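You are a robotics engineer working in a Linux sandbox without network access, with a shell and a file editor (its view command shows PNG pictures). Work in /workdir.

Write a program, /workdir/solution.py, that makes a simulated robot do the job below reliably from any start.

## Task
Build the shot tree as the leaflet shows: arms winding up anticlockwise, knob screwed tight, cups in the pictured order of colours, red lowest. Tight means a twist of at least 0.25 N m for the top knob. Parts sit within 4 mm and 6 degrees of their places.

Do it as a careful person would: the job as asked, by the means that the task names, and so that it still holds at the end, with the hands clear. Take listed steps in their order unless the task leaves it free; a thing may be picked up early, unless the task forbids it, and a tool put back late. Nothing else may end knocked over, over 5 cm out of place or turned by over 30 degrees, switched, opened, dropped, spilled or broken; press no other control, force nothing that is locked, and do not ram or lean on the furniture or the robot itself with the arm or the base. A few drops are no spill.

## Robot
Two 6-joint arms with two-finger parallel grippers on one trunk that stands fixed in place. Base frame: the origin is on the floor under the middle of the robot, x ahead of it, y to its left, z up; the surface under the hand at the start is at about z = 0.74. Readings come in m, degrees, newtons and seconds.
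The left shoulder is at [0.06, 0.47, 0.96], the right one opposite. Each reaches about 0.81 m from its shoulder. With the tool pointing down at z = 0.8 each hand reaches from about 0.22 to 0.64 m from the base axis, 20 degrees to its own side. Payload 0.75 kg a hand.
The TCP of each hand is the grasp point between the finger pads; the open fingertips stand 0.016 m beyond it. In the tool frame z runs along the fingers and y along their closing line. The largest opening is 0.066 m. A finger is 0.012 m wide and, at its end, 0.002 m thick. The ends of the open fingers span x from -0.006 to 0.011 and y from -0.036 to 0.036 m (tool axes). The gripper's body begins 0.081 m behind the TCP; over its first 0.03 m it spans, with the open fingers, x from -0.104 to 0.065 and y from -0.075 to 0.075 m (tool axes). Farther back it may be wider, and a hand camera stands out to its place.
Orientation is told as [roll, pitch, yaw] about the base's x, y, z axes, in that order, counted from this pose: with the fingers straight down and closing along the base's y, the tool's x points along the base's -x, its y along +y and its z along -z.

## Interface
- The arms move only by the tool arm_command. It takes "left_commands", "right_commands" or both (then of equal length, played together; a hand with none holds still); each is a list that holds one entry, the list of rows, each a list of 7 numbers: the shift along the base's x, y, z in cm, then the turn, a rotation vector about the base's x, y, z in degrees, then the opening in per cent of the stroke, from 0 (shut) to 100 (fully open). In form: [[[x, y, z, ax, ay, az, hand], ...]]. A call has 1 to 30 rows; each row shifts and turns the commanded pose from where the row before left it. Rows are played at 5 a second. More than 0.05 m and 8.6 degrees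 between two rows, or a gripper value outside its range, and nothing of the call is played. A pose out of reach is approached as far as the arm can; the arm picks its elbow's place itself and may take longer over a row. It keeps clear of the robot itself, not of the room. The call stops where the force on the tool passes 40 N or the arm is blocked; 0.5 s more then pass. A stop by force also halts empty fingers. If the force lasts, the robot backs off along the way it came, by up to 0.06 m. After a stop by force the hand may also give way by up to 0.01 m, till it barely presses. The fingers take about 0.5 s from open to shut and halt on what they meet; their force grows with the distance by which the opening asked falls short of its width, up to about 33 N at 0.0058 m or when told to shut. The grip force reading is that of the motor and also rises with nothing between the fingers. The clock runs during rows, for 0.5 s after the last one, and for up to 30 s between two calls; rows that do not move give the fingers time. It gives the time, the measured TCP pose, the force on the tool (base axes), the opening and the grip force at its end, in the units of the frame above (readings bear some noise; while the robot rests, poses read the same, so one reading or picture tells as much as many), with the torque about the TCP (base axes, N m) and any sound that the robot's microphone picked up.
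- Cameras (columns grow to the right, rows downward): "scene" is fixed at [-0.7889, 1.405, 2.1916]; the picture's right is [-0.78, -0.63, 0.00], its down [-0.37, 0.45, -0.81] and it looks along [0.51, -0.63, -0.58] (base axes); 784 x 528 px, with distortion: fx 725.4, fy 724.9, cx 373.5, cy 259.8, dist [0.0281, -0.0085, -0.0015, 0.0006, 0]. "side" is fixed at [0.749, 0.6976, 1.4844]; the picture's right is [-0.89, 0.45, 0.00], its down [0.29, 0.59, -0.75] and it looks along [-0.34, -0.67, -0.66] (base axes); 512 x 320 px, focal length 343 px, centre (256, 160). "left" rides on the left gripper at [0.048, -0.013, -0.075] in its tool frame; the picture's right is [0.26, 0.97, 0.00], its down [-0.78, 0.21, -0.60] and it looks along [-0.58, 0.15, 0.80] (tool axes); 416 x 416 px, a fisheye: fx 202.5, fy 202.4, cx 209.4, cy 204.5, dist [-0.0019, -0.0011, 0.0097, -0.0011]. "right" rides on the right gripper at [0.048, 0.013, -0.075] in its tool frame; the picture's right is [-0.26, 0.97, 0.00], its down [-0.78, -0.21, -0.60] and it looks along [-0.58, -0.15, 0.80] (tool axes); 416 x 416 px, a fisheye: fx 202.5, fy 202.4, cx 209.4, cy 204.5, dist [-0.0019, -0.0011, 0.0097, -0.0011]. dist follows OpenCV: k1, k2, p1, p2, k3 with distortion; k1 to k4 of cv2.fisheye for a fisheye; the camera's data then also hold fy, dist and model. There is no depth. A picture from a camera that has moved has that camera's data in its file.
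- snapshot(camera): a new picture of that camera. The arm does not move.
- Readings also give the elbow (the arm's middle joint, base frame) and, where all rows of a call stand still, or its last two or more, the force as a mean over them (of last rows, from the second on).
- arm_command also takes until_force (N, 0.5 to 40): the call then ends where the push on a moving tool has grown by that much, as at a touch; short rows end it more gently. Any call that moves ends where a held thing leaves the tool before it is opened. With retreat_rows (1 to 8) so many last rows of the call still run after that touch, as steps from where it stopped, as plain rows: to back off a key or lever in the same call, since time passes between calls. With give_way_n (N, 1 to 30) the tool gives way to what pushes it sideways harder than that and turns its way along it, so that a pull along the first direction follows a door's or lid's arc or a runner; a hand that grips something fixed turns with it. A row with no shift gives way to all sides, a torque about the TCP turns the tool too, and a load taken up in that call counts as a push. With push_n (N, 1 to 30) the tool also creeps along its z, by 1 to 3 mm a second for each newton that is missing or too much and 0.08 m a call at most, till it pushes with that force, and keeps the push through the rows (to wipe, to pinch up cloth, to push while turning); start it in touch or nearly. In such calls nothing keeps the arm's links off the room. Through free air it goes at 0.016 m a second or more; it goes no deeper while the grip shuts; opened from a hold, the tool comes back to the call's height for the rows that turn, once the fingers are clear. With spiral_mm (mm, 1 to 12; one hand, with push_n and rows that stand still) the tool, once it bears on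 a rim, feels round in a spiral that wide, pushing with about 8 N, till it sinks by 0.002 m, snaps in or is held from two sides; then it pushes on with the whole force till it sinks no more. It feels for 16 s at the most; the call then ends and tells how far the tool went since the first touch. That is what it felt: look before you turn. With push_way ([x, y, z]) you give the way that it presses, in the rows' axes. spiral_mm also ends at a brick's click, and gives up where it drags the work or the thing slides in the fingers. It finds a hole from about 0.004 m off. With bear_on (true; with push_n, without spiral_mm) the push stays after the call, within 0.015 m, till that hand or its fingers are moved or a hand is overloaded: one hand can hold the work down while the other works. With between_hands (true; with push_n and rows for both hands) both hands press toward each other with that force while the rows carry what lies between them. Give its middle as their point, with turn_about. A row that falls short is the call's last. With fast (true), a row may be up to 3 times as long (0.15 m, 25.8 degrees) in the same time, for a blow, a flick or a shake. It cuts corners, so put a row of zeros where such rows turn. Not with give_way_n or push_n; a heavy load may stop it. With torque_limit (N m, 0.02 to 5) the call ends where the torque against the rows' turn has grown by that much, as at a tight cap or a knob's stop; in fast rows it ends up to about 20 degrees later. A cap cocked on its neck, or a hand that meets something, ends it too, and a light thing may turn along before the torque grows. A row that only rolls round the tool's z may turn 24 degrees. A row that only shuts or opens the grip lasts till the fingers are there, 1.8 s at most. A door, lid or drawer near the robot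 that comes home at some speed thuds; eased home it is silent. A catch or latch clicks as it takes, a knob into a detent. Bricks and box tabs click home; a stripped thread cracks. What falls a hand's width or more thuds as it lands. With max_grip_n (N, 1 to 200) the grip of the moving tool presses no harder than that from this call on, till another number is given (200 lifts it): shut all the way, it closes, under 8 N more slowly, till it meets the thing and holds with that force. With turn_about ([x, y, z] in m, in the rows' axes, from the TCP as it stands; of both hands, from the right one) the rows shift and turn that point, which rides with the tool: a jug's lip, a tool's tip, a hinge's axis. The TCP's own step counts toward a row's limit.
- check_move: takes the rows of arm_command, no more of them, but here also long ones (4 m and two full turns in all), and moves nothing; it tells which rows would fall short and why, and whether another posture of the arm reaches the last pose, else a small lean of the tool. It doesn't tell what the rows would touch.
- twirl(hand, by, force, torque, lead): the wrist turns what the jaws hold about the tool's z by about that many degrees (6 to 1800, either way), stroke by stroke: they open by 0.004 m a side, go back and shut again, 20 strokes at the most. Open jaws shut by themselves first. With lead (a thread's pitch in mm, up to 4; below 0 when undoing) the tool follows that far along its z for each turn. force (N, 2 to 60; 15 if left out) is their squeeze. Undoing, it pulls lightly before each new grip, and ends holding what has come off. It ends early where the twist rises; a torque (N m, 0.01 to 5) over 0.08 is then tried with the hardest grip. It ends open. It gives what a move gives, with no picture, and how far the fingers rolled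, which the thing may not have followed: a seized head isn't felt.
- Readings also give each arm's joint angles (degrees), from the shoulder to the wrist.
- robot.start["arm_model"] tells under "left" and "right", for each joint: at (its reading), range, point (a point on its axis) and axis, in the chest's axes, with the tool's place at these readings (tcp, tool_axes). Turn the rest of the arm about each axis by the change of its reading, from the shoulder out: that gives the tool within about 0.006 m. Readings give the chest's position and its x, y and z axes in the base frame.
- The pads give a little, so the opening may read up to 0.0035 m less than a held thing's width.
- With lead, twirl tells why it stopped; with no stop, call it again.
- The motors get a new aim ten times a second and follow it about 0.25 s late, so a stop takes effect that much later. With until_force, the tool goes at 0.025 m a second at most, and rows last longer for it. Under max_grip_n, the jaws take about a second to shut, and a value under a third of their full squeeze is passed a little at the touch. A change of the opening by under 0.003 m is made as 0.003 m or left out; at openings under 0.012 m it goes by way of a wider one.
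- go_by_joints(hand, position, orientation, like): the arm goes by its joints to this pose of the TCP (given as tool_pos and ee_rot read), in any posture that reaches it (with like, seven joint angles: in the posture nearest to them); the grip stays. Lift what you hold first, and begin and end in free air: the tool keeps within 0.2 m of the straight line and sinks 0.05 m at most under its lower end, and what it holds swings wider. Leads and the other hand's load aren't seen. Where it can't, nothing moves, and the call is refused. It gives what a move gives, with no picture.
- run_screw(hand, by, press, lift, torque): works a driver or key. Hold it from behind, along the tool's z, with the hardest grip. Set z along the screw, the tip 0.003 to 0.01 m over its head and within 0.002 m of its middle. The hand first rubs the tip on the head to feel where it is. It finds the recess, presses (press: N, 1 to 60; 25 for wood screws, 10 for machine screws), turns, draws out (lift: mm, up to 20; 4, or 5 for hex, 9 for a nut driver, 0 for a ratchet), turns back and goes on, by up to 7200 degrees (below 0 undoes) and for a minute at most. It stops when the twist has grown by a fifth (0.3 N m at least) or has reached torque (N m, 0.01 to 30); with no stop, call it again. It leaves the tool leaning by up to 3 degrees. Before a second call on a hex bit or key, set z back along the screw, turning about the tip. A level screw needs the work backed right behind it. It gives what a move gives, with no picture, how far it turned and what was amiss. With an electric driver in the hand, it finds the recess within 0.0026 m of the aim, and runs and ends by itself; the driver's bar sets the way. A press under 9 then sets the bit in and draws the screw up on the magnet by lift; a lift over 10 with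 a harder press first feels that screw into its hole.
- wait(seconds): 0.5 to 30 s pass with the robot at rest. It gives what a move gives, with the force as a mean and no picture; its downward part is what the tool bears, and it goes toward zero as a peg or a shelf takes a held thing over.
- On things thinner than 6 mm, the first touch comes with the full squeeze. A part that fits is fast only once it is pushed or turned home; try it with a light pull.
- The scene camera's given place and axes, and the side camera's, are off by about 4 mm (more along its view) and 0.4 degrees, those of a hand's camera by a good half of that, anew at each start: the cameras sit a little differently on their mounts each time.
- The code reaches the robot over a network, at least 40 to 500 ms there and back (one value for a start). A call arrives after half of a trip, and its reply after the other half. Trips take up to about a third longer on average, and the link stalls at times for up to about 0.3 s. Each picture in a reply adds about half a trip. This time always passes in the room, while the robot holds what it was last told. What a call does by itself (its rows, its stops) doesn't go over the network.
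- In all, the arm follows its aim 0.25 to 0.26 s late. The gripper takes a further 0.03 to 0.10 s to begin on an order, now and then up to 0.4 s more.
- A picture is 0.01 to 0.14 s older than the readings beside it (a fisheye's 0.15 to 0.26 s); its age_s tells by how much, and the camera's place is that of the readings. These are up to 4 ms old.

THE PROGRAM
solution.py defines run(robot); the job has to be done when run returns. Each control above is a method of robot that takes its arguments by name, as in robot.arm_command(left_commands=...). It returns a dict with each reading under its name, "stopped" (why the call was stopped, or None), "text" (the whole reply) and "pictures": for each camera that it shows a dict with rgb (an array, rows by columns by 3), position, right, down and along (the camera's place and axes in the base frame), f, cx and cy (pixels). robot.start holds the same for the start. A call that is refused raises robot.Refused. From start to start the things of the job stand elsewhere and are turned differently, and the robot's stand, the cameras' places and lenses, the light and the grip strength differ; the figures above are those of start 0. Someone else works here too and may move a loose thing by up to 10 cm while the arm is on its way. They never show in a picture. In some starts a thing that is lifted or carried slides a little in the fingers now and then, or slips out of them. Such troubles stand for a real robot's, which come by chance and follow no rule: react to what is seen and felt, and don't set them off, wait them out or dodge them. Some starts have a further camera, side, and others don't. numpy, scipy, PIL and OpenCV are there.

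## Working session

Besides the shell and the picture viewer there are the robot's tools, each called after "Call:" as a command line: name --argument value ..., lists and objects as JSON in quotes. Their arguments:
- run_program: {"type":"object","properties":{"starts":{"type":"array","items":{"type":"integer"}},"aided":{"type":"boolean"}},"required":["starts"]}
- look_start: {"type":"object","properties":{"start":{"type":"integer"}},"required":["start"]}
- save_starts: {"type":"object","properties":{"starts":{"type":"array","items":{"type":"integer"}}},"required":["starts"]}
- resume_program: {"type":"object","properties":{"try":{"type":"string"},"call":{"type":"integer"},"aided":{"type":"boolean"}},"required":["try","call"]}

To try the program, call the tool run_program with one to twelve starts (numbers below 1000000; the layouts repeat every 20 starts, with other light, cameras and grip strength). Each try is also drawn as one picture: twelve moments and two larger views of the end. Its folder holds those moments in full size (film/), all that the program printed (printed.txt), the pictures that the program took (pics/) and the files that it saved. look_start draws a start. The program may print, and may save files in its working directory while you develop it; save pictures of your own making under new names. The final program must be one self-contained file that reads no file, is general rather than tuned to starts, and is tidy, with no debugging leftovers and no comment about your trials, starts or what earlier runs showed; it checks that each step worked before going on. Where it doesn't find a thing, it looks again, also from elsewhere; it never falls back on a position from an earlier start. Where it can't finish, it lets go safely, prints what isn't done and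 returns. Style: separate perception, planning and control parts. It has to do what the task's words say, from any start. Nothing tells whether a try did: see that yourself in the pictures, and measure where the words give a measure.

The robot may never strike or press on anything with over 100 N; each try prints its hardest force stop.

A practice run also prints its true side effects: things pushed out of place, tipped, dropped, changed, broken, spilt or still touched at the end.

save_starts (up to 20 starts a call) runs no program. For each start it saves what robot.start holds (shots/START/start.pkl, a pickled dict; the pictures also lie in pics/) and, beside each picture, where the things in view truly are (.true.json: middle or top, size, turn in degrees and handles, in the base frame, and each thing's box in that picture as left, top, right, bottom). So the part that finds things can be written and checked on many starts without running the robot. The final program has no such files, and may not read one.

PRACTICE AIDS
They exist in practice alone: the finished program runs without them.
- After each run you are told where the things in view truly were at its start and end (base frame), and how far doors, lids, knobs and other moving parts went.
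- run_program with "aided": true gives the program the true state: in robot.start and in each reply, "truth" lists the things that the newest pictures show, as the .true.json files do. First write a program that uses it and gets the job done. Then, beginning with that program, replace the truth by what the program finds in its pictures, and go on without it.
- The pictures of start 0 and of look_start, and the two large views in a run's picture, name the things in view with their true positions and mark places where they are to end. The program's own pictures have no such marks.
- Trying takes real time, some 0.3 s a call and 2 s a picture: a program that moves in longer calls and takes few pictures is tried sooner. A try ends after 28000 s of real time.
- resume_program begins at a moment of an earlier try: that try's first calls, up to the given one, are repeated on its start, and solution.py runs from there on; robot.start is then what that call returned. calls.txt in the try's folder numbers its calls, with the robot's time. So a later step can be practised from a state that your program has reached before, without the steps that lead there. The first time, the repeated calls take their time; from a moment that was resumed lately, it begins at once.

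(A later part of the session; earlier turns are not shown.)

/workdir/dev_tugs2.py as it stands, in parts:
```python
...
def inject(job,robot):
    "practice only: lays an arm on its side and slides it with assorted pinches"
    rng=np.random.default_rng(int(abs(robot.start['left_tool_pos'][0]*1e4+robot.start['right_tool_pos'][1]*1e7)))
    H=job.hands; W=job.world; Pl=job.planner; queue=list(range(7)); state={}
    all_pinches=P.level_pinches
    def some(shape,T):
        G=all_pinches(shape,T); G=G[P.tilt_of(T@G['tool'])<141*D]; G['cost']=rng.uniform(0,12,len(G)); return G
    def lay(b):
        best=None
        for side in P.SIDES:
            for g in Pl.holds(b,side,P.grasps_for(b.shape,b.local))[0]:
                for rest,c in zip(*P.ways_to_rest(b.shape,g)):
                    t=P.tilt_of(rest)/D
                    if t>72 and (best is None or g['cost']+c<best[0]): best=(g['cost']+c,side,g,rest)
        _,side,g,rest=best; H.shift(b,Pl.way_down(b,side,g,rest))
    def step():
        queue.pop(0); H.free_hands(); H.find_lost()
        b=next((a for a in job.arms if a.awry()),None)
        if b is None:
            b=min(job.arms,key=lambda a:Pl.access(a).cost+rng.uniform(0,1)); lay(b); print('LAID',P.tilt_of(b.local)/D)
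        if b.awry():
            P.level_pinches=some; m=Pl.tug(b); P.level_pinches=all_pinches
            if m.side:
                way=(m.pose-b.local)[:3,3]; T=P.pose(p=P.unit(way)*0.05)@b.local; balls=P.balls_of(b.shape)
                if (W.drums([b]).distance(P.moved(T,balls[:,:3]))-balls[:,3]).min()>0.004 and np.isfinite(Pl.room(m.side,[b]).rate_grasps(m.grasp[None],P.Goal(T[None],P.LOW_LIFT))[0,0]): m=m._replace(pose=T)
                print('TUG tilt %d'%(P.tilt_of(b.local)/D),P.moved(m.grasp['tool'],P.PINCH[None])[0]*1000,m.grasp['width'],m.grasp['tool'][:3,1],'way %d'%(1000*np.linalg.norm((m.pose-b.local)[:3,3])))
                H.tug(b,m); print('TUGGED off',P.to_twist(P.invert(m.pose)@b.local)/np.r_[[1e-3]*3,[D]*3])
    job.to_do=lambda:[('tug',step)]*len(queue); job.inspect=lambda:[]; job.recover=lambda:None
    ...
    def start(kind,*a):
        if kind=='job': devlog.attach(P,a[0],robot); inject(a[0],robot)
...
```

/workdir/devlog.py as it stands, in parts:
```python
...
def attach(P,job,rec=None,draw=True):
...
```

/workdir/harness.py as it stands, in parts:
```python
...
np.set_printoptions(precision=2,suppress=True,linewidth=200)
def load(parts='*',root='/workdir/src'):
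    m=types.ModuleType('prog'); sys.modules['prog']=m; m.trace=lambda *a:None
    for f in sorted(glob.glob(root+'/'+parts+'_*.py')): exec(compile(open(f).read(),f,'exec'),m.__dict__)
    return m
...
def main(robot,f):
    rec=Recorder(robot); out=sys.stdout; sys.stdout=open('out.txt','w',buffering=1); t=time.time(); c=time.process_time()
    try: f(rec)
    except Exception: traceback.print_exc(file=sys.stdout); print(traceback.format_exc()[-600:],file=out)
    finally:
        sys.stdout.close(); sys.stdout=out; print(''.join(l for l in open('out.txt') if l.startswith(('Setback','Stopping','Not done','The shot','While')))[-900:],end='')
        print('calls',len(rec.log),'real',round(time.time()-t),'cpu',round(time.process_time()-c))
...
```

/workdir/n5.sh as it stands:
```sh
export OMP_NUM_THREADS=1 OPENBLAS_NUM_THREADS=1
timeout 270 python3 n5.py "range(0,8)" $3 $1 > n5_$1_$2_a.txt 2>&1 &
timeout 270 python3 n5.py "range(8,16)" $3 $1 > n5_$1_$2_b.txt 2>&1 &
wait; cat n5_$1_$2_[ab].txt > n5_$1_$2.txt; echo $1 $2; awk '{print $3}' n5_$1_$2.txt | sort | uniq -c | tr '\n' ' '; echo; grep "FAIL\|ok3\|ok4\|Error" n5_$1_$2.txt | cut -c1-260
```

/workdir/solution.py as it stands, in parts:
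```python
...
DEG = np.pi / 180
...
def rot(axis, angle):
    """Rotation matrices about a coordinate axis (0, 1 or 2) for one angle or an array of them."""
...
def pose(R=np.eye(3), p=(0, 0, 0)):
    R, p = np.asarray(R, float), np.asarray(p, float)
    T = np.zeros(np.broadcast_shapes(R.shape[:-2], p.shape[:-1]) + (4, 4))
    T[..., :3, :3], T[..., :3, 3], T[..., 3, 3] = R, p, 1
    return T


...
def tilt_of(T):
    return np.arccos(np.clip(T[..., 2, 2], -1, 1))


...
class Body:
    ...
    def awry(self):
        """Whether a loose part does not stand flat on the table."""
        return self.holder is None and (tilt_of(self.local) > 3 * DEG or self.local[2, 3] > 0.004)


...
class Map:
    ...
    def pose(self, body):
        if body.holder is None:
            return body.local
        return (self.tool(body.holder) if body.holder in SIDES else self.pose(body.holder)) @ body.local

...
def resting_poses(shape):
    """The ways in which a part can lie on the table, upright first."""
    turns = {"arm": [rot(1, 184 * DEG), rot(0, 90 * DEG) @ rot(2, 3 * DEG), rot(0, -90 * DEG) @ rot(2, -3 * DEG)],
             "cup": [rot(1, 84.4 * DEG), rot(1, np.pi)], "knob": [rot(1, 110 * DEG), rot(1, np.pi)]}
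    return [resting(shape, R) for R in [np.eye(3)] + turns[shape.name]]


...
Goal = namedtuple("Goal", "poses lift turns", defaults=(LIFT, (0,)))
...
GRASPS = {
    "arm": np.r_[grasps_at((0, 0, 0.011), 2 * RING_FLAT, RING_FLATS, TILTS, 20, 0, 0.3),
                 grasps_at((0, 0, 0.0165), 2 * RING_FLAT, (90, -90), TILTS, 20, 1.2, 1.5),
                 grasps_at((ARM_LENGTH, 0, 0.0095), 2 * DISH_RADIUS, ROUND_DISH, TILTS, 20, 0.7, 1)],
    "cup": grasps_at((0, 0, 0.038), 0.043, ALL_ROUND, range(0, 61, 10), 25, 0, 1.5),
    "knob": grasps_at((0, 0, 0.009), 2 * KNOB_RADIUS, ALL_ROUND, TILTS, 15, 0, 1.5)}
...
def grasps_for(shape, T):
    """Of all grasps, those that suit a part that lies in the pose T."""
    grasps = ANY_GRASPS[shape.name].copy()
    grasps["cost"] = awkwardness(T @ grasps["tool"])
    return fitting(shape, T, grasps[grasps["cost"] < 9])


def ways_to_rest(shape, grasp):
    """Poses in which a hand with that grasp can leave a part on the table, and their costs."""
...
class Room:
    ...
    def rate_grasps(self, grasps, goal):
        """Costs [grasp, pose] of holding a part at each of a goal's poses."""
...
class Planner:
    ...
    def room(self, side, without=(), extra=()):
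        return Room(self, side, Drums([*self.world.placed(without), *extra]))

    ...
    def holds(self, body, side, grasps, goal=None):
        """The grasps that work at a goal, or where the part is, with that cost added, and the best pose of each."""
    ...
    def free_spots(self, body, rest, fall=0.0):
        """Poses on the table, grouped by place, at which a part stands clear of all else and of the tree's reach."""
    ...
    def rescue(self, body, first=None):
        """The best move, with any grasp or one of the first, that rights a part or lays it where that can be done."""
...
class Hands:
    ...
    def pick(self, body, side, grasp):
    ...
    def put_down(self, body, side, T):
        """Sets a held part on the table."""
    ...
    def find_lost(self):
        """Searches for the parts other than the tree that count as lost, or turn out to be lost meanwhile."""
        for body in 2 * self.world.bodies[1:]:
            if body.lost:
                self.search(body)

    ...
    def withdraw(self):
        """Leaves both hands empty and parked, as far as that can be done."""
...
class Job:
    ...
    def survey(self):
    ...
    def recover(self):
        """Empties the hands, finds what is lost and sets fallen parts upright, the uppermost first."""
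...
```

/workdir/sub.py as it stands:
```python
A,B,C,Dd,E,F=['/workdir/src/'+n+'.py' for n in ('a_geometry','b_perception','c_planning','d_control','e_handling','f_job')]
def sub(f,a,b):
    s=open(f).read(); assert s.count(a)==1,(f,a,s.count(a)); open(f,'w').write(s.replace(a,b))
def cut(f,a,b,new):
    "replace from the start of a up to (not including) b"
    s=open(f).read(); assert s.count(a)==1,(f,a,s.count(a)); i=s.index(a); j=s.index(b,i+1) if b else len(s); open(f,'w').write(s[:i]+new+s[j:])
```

```bash
cd /workdir && cat > dev_lay.py <<'E'
import os; os.environ['OMP_NUM_THREADS']=os.environ['OPENBLAS_NUM_THREADS']='1'
import sys; sys.path.insert(0,'/workdir')
import harness, devlog, cv2, numpy as np
cv2.setNumThreads(1)
P=harness.load()
def topple(j,b,rng):
    "practice only: lays a part on its side at a random free place and heading"
    H=j.hands; pl=j.planner; options=[]
    for side in P.SIDES:
        for g in pl.holds(b,side,P.GRASPS[b.shape.name])[0]:
            if g['cost']<4:
                for rest in P.ways_to_rest(b.shape,g)[0]:
                    if 80*P.DEG<P.tilt_of(rest)<115*P.DEG and abs((rest@g['tool'])[2,1])<0.1: options.append((side,g,rest))
    for k in rng.permutation(len(options))[:30]:
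        side,g,rest=options[k]; spots=list(pl.free_spots(b,rest,0.7))
        if not spots: continue
        poses=np.concatenate(spots); poses=poses[poses[:,0,3]>0.33]; poses=poses[rng.permutation(len(poses))[:300]]
        c=pl.room(side,[b]).rate_grasps(g[None],P.Goal(poses))[0] if len(poses) else np.zeros(0)
        good=np.flatnonzero(c<1.5)
        if len(good):
            H.pick(b,side,g); H.put_down(b,side,poses[rng.choice(good)]); H.find_lost(); return True
def job(robot):
    rng=np.random.default_rng(int(abs(robot.start['left_tool_pos'][0]*1e4+robot.start['right_tool_pos'][1]*1e7)))
    j=P.Job(robot); devlog.attach(P,j,robot); j.survey()
    shift=j.hands.shift
    def myshift(body,leg):
        print('LAY  leg',body.name,leg.side,'to tilt %d'%(P.tilt_of(leg.pose)/P.DEG),leg.pose[:2,3].round(3)); shift(body,leg)
        print('LAY   -> tilt %d'%(P.tilt_of(body.local)/P.DEG),body.local[:2,3].round(3))
    j.hands.shift=myshift
    for b in (j.knob,j.knob,j.knob,j.cups[rng.integers(8)]):
        try:
            if b.awry(): continue
            if not topple(j,b,rng): print('LAY cannot topple',b.name); continue
            print('LAY toppled',b.name,'tilt %d'%(P.tilt_of(b.local)/P.DEG),b.local[:2,3].round(3),'heading %d'%np.degrees(np.arctan2(b.local[1,2],b.local[0,2])))
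        except P.Trouble as t: print('LAY trouble in toppling',t)
        for _ in range(3):
            try: j.recover(); break
            except P.Trouble as t: print('LAY trouble',t)
        print('LAY result',b.name,'awry' if b.awry() or b.lost else 'upright')
    j.hands.withdraw()
def run(robot): harness.main(robot,job)
E
cat harness.py | head -60; cp dev_lay.py solution.py
```

```text
import pickle,sys,glob,time,traceback,types,cv2,numpy as np
np.set_printoptions(precision=2,suppress=True,linewidth=200)
def load(parts='*',root='/workdir/src'):
    m=types.ModuleType('prog'); sys.modules['prog']=m; m.trace=lambda *a:None
    for f in sorted(glob.glob(root+'/'+parts+'_*.py')): exec(compile(open(f).read(),f,'exec'),m.__dict__)
    return m
def slim(r):
    r=dict(r); r.pop('arm_model',None)
    r['pictures']={c:dict(p,rgb=cv2.imencode('.png',p['rgb'])[1]) for c,p in (r.get('pictures') or {}).items()}
    return r
def fat(r):
    r=dict(r); r['pictures']={c:dict(p,rgb=cv2.imdecode(p['rgb'],1)) for c,p in r['pictures'].items()}
    return r
class Recorder:
    def __init__(s,robot):
        s.robot=robot; s.start=robot.start; s.Refused=robot.Refused; s.log=[]; s.file=open('log.pkl','wb'); s.keep('start',{},robot.start)
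    def keep(s,name,k,r): s.log.append(0); pickle.dump((name,k,slim(r)),s.file); s.file.flush(); s.time=r.get('time_s',getattr(s,'__dict__').get('time'))
    def __getattr__(s,name):
        def call(**k):
            r=getattr(s.robot,name)(**k); s.keep(name,k,r); return r
        return call
def main(robot,f):
    rec=Recorder(robot); out=sys.stdout; sys.stdout=open('out.txt','w',buffering=1); t=time.time(); c=time.process_time()
    try: f(rec)
    except Exception: traceback.print_exc(file=sys.stdout); print(traceback.format_exc()[-600:],file=out)
    finally:
        sys.stdout.close(); sys.stdout=out; print(''.join(l for l in open('out.txt') if l.startswith(('Setback','Stopping','Not done','The shot','While')))[-900:],end='')
        print('calls',len(rec.log),'real',round(time.time()-t),'cpu',round(time.process_time()-c))
def log(run,start=None):
    f=open(glob.glob('/workdir/runs/%03d_start%s'%(run,'*' if start is None else start))[0]+'/log.pkl','rb'); L=[]
    while f.peek(1): L.append(pickle.load(f))
    return L[0] if isinstance(L[0],list) else L
```

Call:
run_program --starts '[1509,1406,1414,1402,1512]'

```text
start 1509: the program ran to its end; ended at 485 s after 209 calls; force stops 0; side effects: none; picture: runs/056_start1509/film.png
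truly, at the start (base frame, m): tree arm middle [0.26, -0.119, 0.75], turned -114.0 degrees; red shot cup middle [0.392, -0.548, 0.768], turned -44.0 degrees; tree arm middle [0.272, -0.334, 0.75], turned -96.0 degrees; orange shot cup middle [0.501, 0.292, 0.768], turned -30.0 degrees; tree arm middle [0.316, 0.112, 0.75], turned 145.0 degrees; yellow shot cup middle [0.604, -0.429, 0.768], turned 47.0 degrees; tree arm middle [0.356, -0.231, 0.75], turned -93.0 degrees; green shot cup middle [0.311, 0.246, 0.768], turned -142.0 degrees; tree arm middle [0.428, 0.382, 0.75], turned -168.0 degrees; teal shot cup middle [0.499, -0.419, 0.768], turned -177.0 degrees; tree arm middle [0.547, -0.211, 0.75], turned 103.0 degrees; blue shot cup middle [0.555, 0.182, 0.768], turned 88.0 degrees; tree arm middle [0.662, 0.109, 0.75], turned -106.0 degrees; purple shot cup middle [0.43, -0.198, 0.768], turned -81.0 degrees; tree arm middle [0.612, -0.036, 0.75], turned -169.0 degrees; pink shot cup middle [0.296, 0.385, 0.768], turned -91.0 degrees
truly, at the end (base frame, m): tree arm middle [0.26, -0.119, 0.75], turned -114.0 degrees; red shot cup middle [0.392, -0.548, 0.768], turned -44.0 degrees; tree arm middle [0.272, -0.334, 0.75], turned -96.0 degrees; orange shot cup middle [0.501, 0.292, 0.768], turned -30.0 degrees; tree arm middle [0.315, 0.111, 0.75], turned 144.0 degrees; yellow shot cup middle [0.604, -0.429, 0.768], turned 47.0 degrees; tree arm middle [0.356, -0.231, 0.75], turned -93.0 degrees; green shot cup middle [0.311, 0.246, 0.768], turned -142.0 degrees; tree arm middle [0.428, 0.382, 0.75], turned -168.0 degrees; teal shot cup middle [0.499, -0.419, 0.768], turned -177.0 degrees; tree arm middle [0.547, -0.211, 0.75], turned 103.0 degrees; blue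 shot cup middle [0.555, 0.182, 0.768], turned 88.0 degrees; tree arm middle [0.662, 0.109, 0.75], turned -106.0 degrees; purple shot cup middle [0.43, -0.198, 0.768], turned -81.0 degrees; tree arm middle [0.612, -0.036, 0.75], turned -169.0 degrees; pink shot cup middle [0.418, 0.108, 0.768], turned 83.0 degrees
calls 210 real 352 cpu 30

start 1406: the program ran to its end; ended at 566 s after 242 calls; force stops 0; side effects: none; picture: runs/056_start1406/film.png
truly, at the start (base frame, m): tree arm middle [0.365, 0.28, 0.75], turned -179.0 degrees; red shot cup middle [0.617, -0.356, 0.768], turned 123.0 degrees; tree arm middle [0.312, -0.252, 0.75], turned -67.0 degrees; orange shot cup middle [0.392, 0.383, 0.768], turned -112.0 degrees; tree arm middle [0.297, 0.035, 0.75], turned -132.0 degrees; yellow shot cup middle [0.491, -0.407, 0.768], turned 173.0 degrees; tree arm middle [0.414, -0.261, 0.75], turned 96.0 degrees; green shot cup middle [0.318, 0.388, 0.768], turned 67.0 degrees; tree arm middle [0.499, 0.168, 0.75], turned 78.0 degrees; teal shot cup middle [0.508, -0.215, 0.768], turned 9.0 degrees; tree arm middle [0.529, -0.285, 0.75], turned 0.0 degrees; blue shot cup middle [0.32, 0.169, 0.768], turned -136.0 degrees; tree arm middle [0.61, 0.14, 0.75], turned 76.0 degrees; purple shot cup middle [0.331, -0.383, 0.768], turned 116.0 degrees; tree arm middle [0.643, -0.106, 0.75], turned -111.0 degrees; pink shot cup middle [0.523, 0.373, 0.768], turned -130.0 degrees
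truly, at the end (base frame, m): tree arm middle [0.365, 0.28, 0.75], turned -179.0 degrees; red shot cup middle [0.617, -0.356, 0.768], turned 123.0 degrees; tree arm middle [0.312, -0.252, 0.75], turned -67.0 degrees; orange shot cup middle [0.42, 0.139, 0.768], turned 9.0 degrees; tree arm middle [0.297, 0.035, 0.75], turned -132.0 degrees; yellow shot cup middle [0.491, -0.407, 0.768], turned 173.0 degrees; tree arm middle [0.414, -0.261, 0.75], turned 96.0 degrees; green shot cup middle [0.318, 0.388, 0.768], turned 67.0 degrees; tree arm middle [0.499, 0.168, 0.75], turned 78.0 degrees; teal shot cup middle [0.508, -0.215, 0.768], turned 9.0 degrees; tree arm middle [0.529, -0.285, 0.75], turned 0.0 degrees; blue shot cup middle [0.32, 0.169, 0.768], turned -136.0 degrees; tree arm middle [0.61, 0.14, 0.75], turned 76.0 degrees; purple shot cup middle [0.331, -0.383, 0.768], turned 116.0 degrees; tree arm middle [0.643, -0.106, 0.75], turned -111.0 degrees; pink shot cup middle [0.523, 0.373, 0.768], turned -130.0 degrees
calls 243 real 414 cpu 34

start 1414: the program ran to its end; ended at 512 s after 241 calls; force stops 0; side effects: none; picture: runs/056_start1414/film.png
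truly, at the start (base frame, m): tree arm middle [0.474, 0.28, 0.75], turned 90.0 degrees; red shot cup middle [0.306, -0.467, 0.768], turned 18.0 degrees; tree arm middle [0.285, -0.257, 0.75], turned -82.0 degrees; orange shot cup middle [0.559, 0.36, 0.768], turned 149.0 degrees; tree arm middle [0.335, 0.185, 0.75], turned 118.0 degrees; yellow shot cup middle [0.589, -0.357, 0.768], turned 52.0 degrees; tree arm middle [0.288, -0.093, 0.75], turned 126.0 degrees; green shot cup middle [0.337, 0.5, 0.768], turned -67.0 degrees; tree arm middle [0.611, 0.455, 0.75], turned -18.0 degrees; teal shot cup middle [0.384, -0.382, 0.768], turned -146.0 degrees; tree arm middle [0.535, -0.234, 0.75], turned 121.0 degrees; blue shot cup middle [0.457, 0.436, 0.768], turned 119.0 degrees; tree arm middle [0.637, 0.244, 0.75], turned -169.0 degrees; purple shot cup middle [0.414, -0.148, 0.768], turned 6.0 degrees; tree arm middle [0.632, 0.071, 0.75], turned -27.0 degrees; pink shot cup middle [0.311, 0.419, 0.768], turned -114.0 degrees
truly, at the end (base frame, m): tree arm middle [0.474, 0.28, 0.75], turned 90.0 degrees; red shot cup middle [0.306, -0.467, 0.768], turned 18.0 degrees; tree arm middle [0.285, -0.257, 0.75], turned -82.0 degrees; orange shot cup middle [0.559, 0.36, 0.768], turned 149.0 degrees; tree arm middle [0.335, 0.185, 0.75], turned 118.0 degrees; yellow shot cup middle [0.589, -0.357, 0.768], turned 52.0 degrees; tree arm middle [0.288, -0.093, 0.75], turned 126.0 degrees; green shot cup middle [0.524, 0.17, 0.768], turned 141.0 degrees; tree arm middle [0.611, 0.455, 0.75], turned -18.0 degrees; teal shot cup middle [0.384, -0.382, 0.768], turned -146.0 degrees; tree arm middle [0.535, -0.234, 0.75], turned 121.0 degrees; blue shot cup middle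 [0.457, 0.436, 0.768], turned 119.0 degrees; tree arm middle [0.637, 0.244, 0.75], turned -169.0 degrees; purple shot cup middle [0.414, -0.148, 0.768], turned 6.0 degrees; tree arm middle [0.632, 0.071, 0.75], turned -27.0 degrees; pink shot cup middle [0.311, 0.419, 0.768], turned -114.0 degrees
calls 242 real 366 cpu 31

start 1402: the program ran to its end; ended at 577 s after 249 calls; force stops 0; side effects: none; picture: runs/056_start1402/film.png
truly, at the start (base frame, m): tree arm middle [0.324, 0.214, 0.75], turned 90.0 degrees; red shot cup middle [0.546, -0.305, 0.768], turned -178.0 degrees; tree arm middle [0.284, -0.173, 0.75], turned -92.0 degrees; orange shot cup middle [0.378, 0.448, 0.768], turned -2.0 degrees; tree arm middle [0.404, 0.248, 0.75], turned 86.0 degrees; yellow shot cup middle [0.477, -0.422, 0.768], turned 109.0 degrees; tree arm middle [0.424, -0.211, 0.75], turned -56.0 degrees; green shot cup middle [0.33, 0.379, 0.768], turned -73.0 degrees; tree arm middle [0.502, 0.181, 0.75], turned 91.0 degrees; teal shot cup middle [0.634, -0.236, 0.768], turned -47.0 degrees; tree arm middle [0.639, 0.039, 0.75], turned -164.0 degrees; blue shot cup middle [0.495, 0.456, 0.768], turned -133.0 degrees; tree arm middle [0.749, 0.325, 0.75], turned -23.0 degrees; purple shot cup middle [0.373, -0.448, 0.768], turned 105.0 degrees; tree arm middle [0.674, 0.178, 0.75], turned 29.0 degrees; pink shot cup middle [0.576, 0.288, 0.768], turned -122.0 degrees
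truly, at the end (base frame, m): tree arm middle [0.323, 0.214, 0.75], turned 88.0 degrees; red shot cup middle [0.514, -0.179, 0.768], turned 121.0 degrees; tree arm middle [0.284, -0.173, 0.75], turned -92.0 degrees; orange shot cup middle [0.378, 0.448, 0.768], turned -2.0 degrees; tree arm middle [0.404, 0.249, 0.75], turned 86.0 degrees; yellow shot cup middle [0.477, -0.422, 0.768], turned 109.0 degrees; tree arm middle [0.424, -0.211, 0.75], turned -56.0 degrees; green shot cup middle [0.327, 0.378, 0.768], turned -70.0 degrees; tree arm middle [0.502, 0.181, 0.75], turned 91.0 degrees; teal shot cup middle [0.634, -0.236, 0.768], turned -47.0 degrees; tree arm middle [0.639, 0.039, 0.75], turned -164.0 degrees; blue shot cup middle [0.495, 0.456, 0.768], turned -133.0 degrees; tree arm middle [0.749, 0.325, 0.75], turned -23.0 degrees; purple shot cup middle [0.373, -0.448, 0.768], turned 105.0 degrees; tree arm middle [0.674, 0.178, 0.75], turned 29.0 degrees; pink shot cup middle [0.576, 0.288, 0.768], turned -122.0 degrees
calls 250 real 408 cpu 34

start 1512: the program ran to its end; ended at 526 s after 233 calls; force stops 0; side effects: none; picture: runs/056_start1512/film.png
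truly, at the start (base frame, m): tree arm middle [0.303, 0.05, 0.75], turned 92.0 degrees; red shot cup middle [0.347, -0.274, 0.768], turned 132.0 degrees; tree arm middle [0.358, -0.426, 0.75], turned -117.0 degrees; orange shot cup middle [0.313, 0.208, 0.768], turned 49.0 degrees; tree arm middle [0.438, 0.029, 0.75], turned 178.0 degrees; yellow shot cup middle [0.572, -0.562, 0.768], turned -126.0 degrees; tree arm middle [0.646, -0.394, 0.75], turned 91.0 degrees; green shot cup middle [0.335, 0.323, 0.768], turned 150.0 degrees; tree arm middle [0.512, 0.165, 0.75], turned -42.0 degrees; teal shot cup middle [0.528, -0.452, 0.768], turned 119.0 degrees; tree arm middle [0.473, -0.294, 0.75], turned 93.0 degrees; blue shot cup middle [0.634, 0.019, 0.768], turned 143.0 degrees; tree arm middle [0.677, 0.146, 0.75], turned 30.0 degrees; purple shot cup middle [0.302, -0.542, 0.768], turned -9.0 degrees; tree arm middle [0.605, -0.217, 0.75], turned -106.0 degrees; pink shot cup middle [0.52, 0.354, 0.768], turned -170.0 degrees
truly, at the end (base frame, m): tree arm middle [0.303, 0.05, 0.75], turned 92.0 degrees; red shot cup middle [0.347, -0.274, 0.768], turned 132.0 degrees; tree arm middle [0.358, -0.426, 0.75], turned -117.0 degrees; orange shot cup middle [0.313, 0.208, 0.768], turned 49.0 degrees; tree arm middle [0.438, 0.029, 0.75], turned 178.0 degrees; yellow shot cup middle [0.572, -0.562, 0.768], turned -126.0 degrees; tree arm middle [0.646, -0.394, 0.75], turned 91.0 degrees; green shot cup middle [0.335, 0.323, 0.768], turned 150.0 degrees; tree arm middle [0.512, 0.165, 0.75], turned -42.0 degrees; teal shot cup middle [0.446, -0.485, 0.768], turned -61.0 degrees; tree arm middle [0.473, -0.294, 0.75], turned 93.0 degrees; blue shot cup middle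 [0.634, 0.019, 0.768], turned 143.0 degrees; tree arm middle [0.677, 0.146, 0.75], turned 30.0 degrees; purple shot cup middle [0.302, -0.542, 0.768], turned -9.0 degrees; tree arm middle [0.605, -0.217, 0.75], turned -106.0 degrees; pink shot cup middle [0.52, 0.354, 0.768], turned -170.0 degrees
calls 234 real 387 cpu 30
```

```bash
cd /workdir && cp old/final_055.py solution.py; for d in runs/056_*; do echo == $d; grep -h "LAY" $d/printed.txt $d/*.log $d/log*.txt 2>/dev/null | cut -c1-160; done; ls runs/056_start1509
```

```text
== runs/056_start1402
== runs/056_start1406
== runs/056_start1414
== runs/056_start1509
== runs/056_start1512
calls.txt
film
film.png
log.pkl
out.txt
ov
pics
printed.txt
solution.py
```

```bash
cd /workdir && for d in runs/056_*; do echo == $d; grep -h "LAY" $d/out.txt | cut -c1-160; done
```

```text
== runs/056_start1402
LAY trouble in toppling the knob slipped out of the right hand
LAY  leg knob left to tilt 30 [0.32 0.07]
LAY   -> tilt 0 [0.32 0.07]
LAY result knob upright
LAY toppled knob tilt 114 [0.56 0.39] heading -148
LAY  leg knob left to tilt 15 [0.56 0.38]
LAY   -> tilt 0 [0.56 0.39]
LAY result knob upright
LAY toppled knob tilt 114 [0.42 0.39] heading -45
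LAY  leg knob left to tilt 30 [0.55 0.38]
LAY trouble the knob slipped out of the left hand
LAY result knob upright
LAY toppled red cup tilt 84 [ 0.58 -0.18] heading 165
LAY  leg red cup right to tilt 0 [ 0.59 -0.17]
LAY trouble the right arm was stopped: stopped in row 6 (right hand): the held thing left the tool; the commanded pose is now the measured one
LAY trouble the red cup slipped out of the right hand
LAY  leg red cup right to tilt 0 [ 0.53 -0.17]
LAY   -> tilt 0 [ 0.53 -0.17]
LAY result red cup upright
== runs/056_start1406
LAY toppled knob tilt 113 [0.39 0.2 ] heading 119
LAY  leg knob left to tilt 30 [ 0.32 -0.1 ]
LAY   -> tilt 0 [ 0.32 -0.1 ]
LAY result knob upright
LAY toppled knob tilt 115 [ 0.36 -0.14] heading 112
LAY  leg knob right to tilt 15 [ 0.35 -0.14]
LAY   -> tilt 0 [ 0.35 -0.14]
LAY result knob upright
LAY toppled knob tilt 115 [0.38 0.2 ] heading 42
LAY  leg knob left to tilt 15 [ 0.32 -0.1 ]
LAY   -> tilt 0 [ 0.31 -0.11]
LAY result knob upright
LAY toppled orange cup tilt 84 [0.41 0.15] heading 59
LAY  leg orange cup left to tilt 0 [0.42 0.14]
LAY   -> tilt 0 [0.42 0.14]
LAY result orange cup upright
== runs/056_start1414
LAY toppled knob tilt 113 [0.39 0.39] heading -103
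LAY  leg knob left to tilt 15 [0.38 0.38]
LAY   -> tilt 0 [0.39 0.39]
LAY result knob upright
LAY toppled knob tilt 115 [0.33 0.3 ] heading -39
LAY  leg knob left to tilt 30 [0.35 0.31]
LAY   -> tilt 0 [0.36 0.31]
LAY result knob upright
LAY toppled knob tilt 115 [0.38 0.32] heading -75
LAY  leg knob left to tilt 15 [0.39 0.31]
LAY   -> tilt 0 [0.39 0.32]
LAY result knob upright
LAY toppled green cup tilt 84 [0.54 0.2 ] heading -138
LAY  leg green cup left to tilt 0 [0.53 0.17]
LAY   -> tilt 0 [0.53 0.17]
LAY result green cup upright
== runs/056_start1509
LAY trouble in toppling the knob is not where it was
LAY result knob upright
LAY toppled knob tilt 88 [0.44 0.13] heading 105
LAY  leg knob left to tilt 15 [0.45 0.14]
LAY trouble the knob slipped out of the left hand
LAY result knob upright
LAY toppled knob tilt 113 [0.53 0.11] heading -165
LAY  leg knob left to tilt 15 [0.52 0.1 ]
LAY trouble the knob slipped out of the left hand
LAY  leg knob left to tilt 14 [0.52 0.11]
LAY   -> tilt 0 [0.53 0.1 ]
LAY result knob upright
LAY toppled pink cup tilt 85 [0.43 0.12] heading 30
LAY  leg pink cup left to tilt 0 [0.42 0.1 ]
LAY   -> tilt 0 [0.42 0.1 ]
LAY result pink cup upright
== runs/056_start1512
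LAY toppled knob tilt 113 [0.39 0.11] heading -135
LAY  leg knob left to tilt 15 [0.49 0.11]
LAY   -> tilt 0 [0.49 0.1 ]
LAY result knob upright
LAY toppled knob tilt 115 [0.45 0.28] heading 117
LAY  leg knob left to tilt 30 [0.45 0.32]
LAY   -> tilt 0 [0.45 0.32]
LAY result knob upright
LAY toppled knob tilt 115 [0.59 0.2 ] heading 93
LAY  leg knob left to tilt 30 [0.59 0.21]
LAY   -> tilt 0 [0.58 0.2 ]
LAY result knob upright
LAY toppled teal cup tilt 85 [ 0.47 -0.48] heading 62
LAY  leg teal cup right to tilt 0 [ 0.46 -0.49]
LAY   -> tilt 0 [ 0.46 -0.49]
LAY result teal cup upright
```

```bash
cd /workdir && python3 - <<'E'
from sub import *
sub(B,'rot(1, 110 * DEG)','rot(1, 114 * DEG)')
s=open('dev_lay.py').read()
s=s.replace("for b in (j.knob,j.knob,j.knob,j.cups[rng.integers(8)]):","for b in (j.knob,j.knob):")
s=s.replace("""        except P.Trouble as t: print('LAY trouble in toppling',t)
""","""            if b.awry():
                first={s:j.planner.holds(b,s,P.grasps_for(b.shape,b.local))[0] for s in P.SIDES}
                first={s:g[[P.ways_to_rest(b.shape,x)[1].min(initial=99)>P.NOT_RIGHTED for x in g]] if len(g) else g for s,g in first.items()}
                leg=j.planner.rescue(b,first); print('LAY forced two moves',leg.side)
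                if leg.side: j.hands.shift(b,leg)
        except P.Trouble as t: print('LAY trouble in toppling',t)
""")
open('dev_lay2.py','w').write(s)
E
bash n5.sh knob new2 5; cp dev_lay2.py solution.py
```

```text
knob new2
      1 FAIL      49 ok1      30 ok2 
13 1 FAIL [0.1  0.02] ['tug inf'] 0.6s
```

Call:
run_program --starts '[1509,1406,1414,1512]'

```text
start 1509: the program ran to its end; ended at 445 s after 198 calls; force stops 0; side effects: none; picture: runs/057_start1509/film.png
truly, at the start (base frame, m): tree arm middle [0.26, -0.119, 0.75], turned -114.0 degrees; red shot cup middle [0.392, -0.548, 0.768], turned -44.0 degrees; tree arm middle [0.272, -0.334, 0.75], turned -96.0 degrees; orange shot cup middle [0.501, 0.292, 0.768], turned -30.0 degrees; tree arm middle [0.316, 0.112, 0.75], turned 145.0 degrees; yellow shot cup middle [0.604, -0.429, 0.768], turned 47.0 degrees; tree arm middle [0.356, -0.231, 0.75], turned -93.0 degrees; green shot cup middle [0.311, 0.246, 0.768], turned -142.0 degrees; tree arm middle [0.428, 0.382, 0.75], turned -168.0 degrees; teal shot cup middle [0.499, -0.419, 0.768], turned -177.0 degrees; tree arm middle [0.547, -0.211, 0.75], turned 103.0 degrees; blue shot cup middle [0.555, 0.182, 0.768], turned 88.0 degrees; tree arm middle [0.662, 0.109, 0.75], turned -106.0 degrees; purple shot cup middle [0.43, -0.198, 0.768], turned -81.0 degrees; tree arm middle [0.612, -0.036, 0.75], turned -169.0 degrees; pink shot cup middle [0.296, 0.385, 0.768], turned -91.0 degrees
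truly, at the end (base frame, m): tree arm middle [0.26, -0.119, 0.75], turned -114.0 degrees; red shot cup middle [0.392, -0.548, 0.768], turned -44.0 degrees; tree arm middle [0.272, -0.334, 0.75], turned -96.0 degrees; orange shot cup middle [0.501, 0.292, 0.768], turned -30.0 degrees; tree arm middle [0.316, 0.112, 0.75], turned 145.0 degrees; yellow shot cup middle [0.604, -0.429, 0.768], turned 47.0 degrees; tree arm middle [0.356, -0.231, 0.75], turned -93.0 degrees; green shot cup middle [0.311, 0.246, 0.768], turned -142.0 degrees; tree arm middle [0.428, 0.382, 0.75], turned -168.0 degrees; teal shot cup middle [0.499, -0.419, 0.768], turned -177.0 degrees; tree arm middle [0.547, -0.211, 0.75], turned 103.0 degrees; blue shot cup middle [0.555, 0.182, 0.768], turned 88.0 degrees; tree arm middle [0.662, 0.109, 0.75], turned -106.0 degrees; purple shot cup middle [0.43, -0.198, 0.768], turned -81.0 degrees; tree arm middle [0.612, -0.036, 0.75], turned -169.0 degrees; pink shot cup middle [0.296, 0.385, 0.768], turned -91.0 degrees
calls 199 real 378 cpu 28

start 1406: the program ran to its end; ended at 456 s after 197 calls; force stops 0; side effects: none; picture: runs/057_start1406/film.png
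truly, at the start (base frame, m): tree arm middle [0.365, 0.28, 0.75], turned -179.0 degrees; red shot cup middle [0.617, -0.356, 0.768], turned 123.0 degrees; tree arm middle [0.312, -0.252, 0.75], turned -67.0 degrees; orange shot cup middle [0.392, 0.383, 0.768], turned -112.0 degrees; tree arm middle [0.297, 0.035, 0.75], turned -132.0 degrees; yellow shot cup middle [0.491, -0.407, 0.768], turned 173.0 degrees; tree arm middle [0.414, -0.261, 0.75], turned 96.0 degrees; green shot cup middle [0.318, 0.388, 0.768], turned 67.0 degrees; tree arm middle [0.499, 0.168, 0.75], turned 78.0 degrees; teal shot cup middle [0.508, -0.215, 0.768], turned 9.0 degrees; tree arm middle [0.529, -0.285, 0.75], turned 0.0 degrees; blue shot cup middle [0.32, 0.169, 0.768], turned -136.0 degrees; tree arm middle [0.61, 0.14, 0.75], turned 76.0 degrees; purple shot cup middle [0.331, -0.383, 0.768], turned 116.0 degrees; tree arm middle [0.643, -0.106, 0.75], turned -111.0 degrees; pink shot cup middle [0.523, 0.373, 0.768], turned -130.0 degrees
truly, at the end (base frame, m): tree arm middle [0.365, 0.28, 0.75], turned -179.0 degrees; red shot cup middle [0.617, -0.356, 0.768], turned 123.0 degrees; tree arm middle [0.312, -0.252, 0.75], turned -67.0 degrees; orange shot cup middle [0.392, 0.383, 0.768], turned -112.0 degrees; tree arm middle [0.297, 0.035, 0.75], turned -132.0 degrees; yellow shot cup middle [0.491, -0.407, 0.768], turned 173.0 degrees; tree arm middle [0.414, -0.261, 0.75], turned 96.0 degrees; green shot cup middle [0.318, 0.388, 0.768], turned 67.0 degrees; tree arm middle [0.499, 0.168, 0.75], turned 78.0 degrees; teal shot cup middle [0.508, -0.215, 0.768], turned 9.0 degrees; tree arm middle [0.529, -0.285, 0.75], turned 0.0 degrees; blue shot cup middle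 [0.32, 0.169, 0.768], turned -136.0 degrees; tree arm middle [0.61, 0.14, 0.75], turned 76.0 degrees; purple shot cup middle [0.331, -0.383, 0.768], turned 116.0 degrees; tree arm middle [0.643, -0.106, 0.75], turned -111.0 degrees; pink shot cup middle [0.523, 0.373, 0.768], turned -130.0 degrees
calls 198 real 388 cpu 29

start 1414: the program ran to its end; ended at 476 s after 208 calls; force stops 0; side effects: none; picture: runs/057_start1414/film.png
truly, at the start (base frame, m): tree arm middle [0.474, 0.28, 0.75], turned 90.0 degrees; red shot cup middle [0.306, -0.467, 0.768], turned 18.0 degrees; tree arm middle [0.285, -0.257, 0.75], turned -82.0 degrees; orange shot cup middle [0.559, 0.36, 0.768], turned 149.0 degrees; tree arm middle [0.335, 0.185, 0.75], turned 118.0 degrees; yellow shot cup middle [0.589, -0.357, 0.768], turned 52.0 degrees; tree arm middle [0.288, -0.093, 0.75], turned 126.0 degrees; green shot cup middle [0.337, 0.5, 0.768], turned -67.0 degrees; tree arm middle [0.611, 0.455, 0.75], turned -18.0 degrees; teal shot cup middle [0.384, -0.382, 0.768], turned -146.0 degrees; tree arm middle [0.535, -0.234, 0.75], turned 121.0 degrees; blue shot cup middle [0.457, 0.436, 0.768], turned 119.0 degrees; tree arm middle [0.637, 0.244, 0.75], turned -169.0 degrees; purple shot cup middle [0.414, -0.148, 0.768], turned 6.0 degrees; tree arm middle [0.632, 0.071, 0.75], turned -27.0 degrees; pink shot cup middle [0.311, 0.419, 0.768], turned -114.0 degrees
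truly, at the end (base frame, m): tree arm middle [0.474, 0.28, 0.75], turned 90.0 degrees; red shot cup middle [0.306, -0.467, 0.768], turned 18.0 degrees; tree arm middle [0.285, -0.257, 0.75], turned -82.0 degrees; orange shot cup middle [0.559, 0.36, 0.768], turned 149.0 degrees; tree arm middle [0.335, 0.185, 0.75], turned 118.0 degrees; yellow shot cup middle [0.589, -0.357, 0.768], turned 52.0 degrees; tree arm middle [0.288, -0.093, 0.75], turned 126.0 degrees; green shot cup middle [0.337, 0.5, 0.768], turned -67.0 degrees; tree arm middle [0.611, 0.455, 0.75], turned -18.0 degrees; teal shot cup middle [0.384, -0.382, 0.768], turned -146.0 degrees; tree arm middle [0.535, -0.234, 0.75], turned 121.0 degrees; blue shot cup middle [0.457, 0.436, 0.768], turned 119.0 degrees; tree arm middle [0.637, 0.244, 0.75], turned -169.0 degrees; purple shot cup middle [0.414, -0.148, 0.768], turned 6.0 degrees; tree arm middle [0.632, 0.071, 0.75], turned -27.0 degrees; pink shot cup middle [0.311, 0.419, 0.768], turned -114.0 degrees
calls 209 real 394 cpu 28

start 1512: the program ran to its end; ended at 495 s after 206 calls; force stops 0; side effects: none; picture: runs/057_start1512/film.png
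truly, at the start (base frame, m): tree arm middle [0.303, 0.05, 0.75], turned 92.0 degrees; red shot cup middle [0.347, -0.274, 0.768], turned 132.0 degrees; tree arm middle [0.358, -0.426, 0.75], turned -117.0 degrees; orange shot cup middle [0.313, 0.208, 0.768], turned 49.0 degrees; tree arm middle [0.438, 0.029, 0.75], turned 178.0 degrees; yellow shot cup middle [0.572, -0.562, 0.768], turned -126.0 degrees; tree arm middle [0.646, -0.394, 0.75], turned 91.0 degrees; green shot cup middle [0.335, 0.323, 0.768], turned 150.0 degrees; tree arm middle [0.512, 0.165, 0.75], turned -42.0 degrees; teal shot cup middle [0.528, -0.452, 0.768], turned 119.0 degrees; tree arm middle [0.473, -0.294, 0.75], turned 93.0 degrees; blue shot cup middle [0.634, 0.019, 0.768], turned 143.0 degrees; tree arm middle [0.677, 0.146, 0.75], turned 30.0 degrees; purple shot cup middle [0.302, -0.542, 0.768], turned -9.0 degrees; tree arm middle [0.605, -0.217, 0.75], turned -106.0 degrees; pink shot cup middle [0.52, 0.354, 0.768], turned -170.0 degrees
truly, at the end (base frame, m): tree arm middle [0.303, 0.05, 0.75], turned 92.0 degrees; red shot cup middle [0.347, -0.274, 0.768], turned 132.0 degrees; tree arm middle [0.358, -0.426, 0.75], turned -117.0 degrees; orange shot cup middle [0.313, 0.208, 0.768], turned 49.0 degrees; tree arm middle [0.438, 0.029, 0.75], turned 178.0 degrees; yellow shot cup middle [0.572, -0.562, 0.768], turned -126.0 degrees; tree arm middle [0.646, -0.394, 0.75], turned 91.0 degrees; green shot cup middle [0.335, 0.323, 0.768], turned 150.0 degrees; tree arm middle [0.512, 0.165, 0.75], turned -42.0 degrees; teal shot cup middle [0.528, -0.452, 0.768], turned 119.0 degrees; tree arm middle [0.473, -0.294, 0.75], turned 93.0 degrees; blue shot cup middle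 [0.634, 0.019, 0.768], turned 143.0 degrees; tree arm middle [0.677, 0.146, 0.75], turned 30.0 degrees; purple shot cup middle [0.302, -0.542, 0.768], turned -9.0 degrees; tree arm middle [0.605, -0.217, 0.75], turned -106.0 degrees; pink shot cup middle [0.52, 0.354, 0.768], turned -170.0 degrees
calls 207 real 403 cpu 28
```

```bash
cd /workdir && cp old/final_055.py solution.py; for d in runs/057_*; do echo == $d; grep -h "LAY\|Traceback" $d/out.txt | cut -c1-160; done
```

```text
== runs/057_start1406
LAY toppled knob tilt 115 [ 0.35 -0.14] heading 91
LAY forced two moves right
LAY  leg knob right to tilt 119 [ 0.27 -0.1 ]
LAY   -> tilt 114 [ 0.28 -0.09]
LAY  leg knob right to tilt 15 [ 0.28 -0.11]
LAY   -> tilt 0 [ 0.28 -0.1 ]
LAY result knob upright
LAY toppled knob tilt 114 [ 0.35 -0.14] heading 5
LAY forced two moves right
LAY  leg knob right to tilt 119 [ 0.27 -0.1 ]
LAY   -> tilt 113 [ 0.28 -0.09]
LAY  leg knob right to tilt 15 [ 0.28 -0.11]
LAY   -> tilt 0 [ 0.28 -0.1 ]
LAY result knob upright
== runs/057_start1414
LAY toppled knob tilt 115 [0.39 0.27] heading 65
LAY forced two moves left
LAY  leg knob left to tilt 119 [0.27 0.13]
LAY   -> tilt 115 [0.27 0.13]
LAY  leg knob left to tilt 15 [0.39 0.21]
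LAY   -> tilt 0 [0.39 0.21]
LAY result knob upright
LAY toppled knob tilt 114 [0.39 0.36] heading -156
LAY forced two moves left
LAY  leg knob left to tilt 119 [0.27 0.13]
LAY   -> tilt 115 [0.27 0.13]
LAY  leg knob left to tilt 15 [0.39 0.21]
LAY   -> tilt 0 [0.39 0.21]
LAY result knob upright
== runs/057_start1509
LAY toppled knob tilt 112 [0.38 0.18] heading -98
LAY forced two moves left
LAY  leg knob left to tilt 119 [0.39 0.18]
LAY   -> tilt 113 [0.39 0.18]
LAY  leg knob left to tilt 15 [0.42 0.21]
LAY   -> tilt 0 [0.42 0.21]
LAY result knob upright
LAY toppled knob tilt 113 [0.46 0.1 ] heading -159
LAY forced two moves left
LAY  leg knob left to tilt 119 [0.39 0.18]
LAY   -> tilt 113 [0.4  0.17]
LAY  leg knob left to tilt 15 [0.42 0.21]
LAY   -> tilt 0 [0.42 0.2 ]
LAY result knob upright
== runs/057_start1512
LAY toppled knob tilt 113 [ 0.42 -0.31] heading -119
LAY forced two moves right
LAY  leg knob right to tilt 119 [ 0.43 -0.46]
LAY   -> tilt 116 [ 0.42 -0.47]
LAY  leg knob right to tilt 30 [ 0.42 -0.49]
LAY   -> tilt 0 [ 0.43 -0.49]
LAY result knob upright
LAY toppled knob tilt 115 [ 0.42 -0.49] heading 71
LAY forced two moves right
LAY  leg knob right to tilt 119 [ 0.43 -0.46]
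LAY   -> tilt 115 [ 0.42 -0.47]
LAY  leg knob right to tilt 15 [ 0.42 -0.46]
LAY   -> tilt 0 [ 0.42 -0.45]
LAY result knob upright
```

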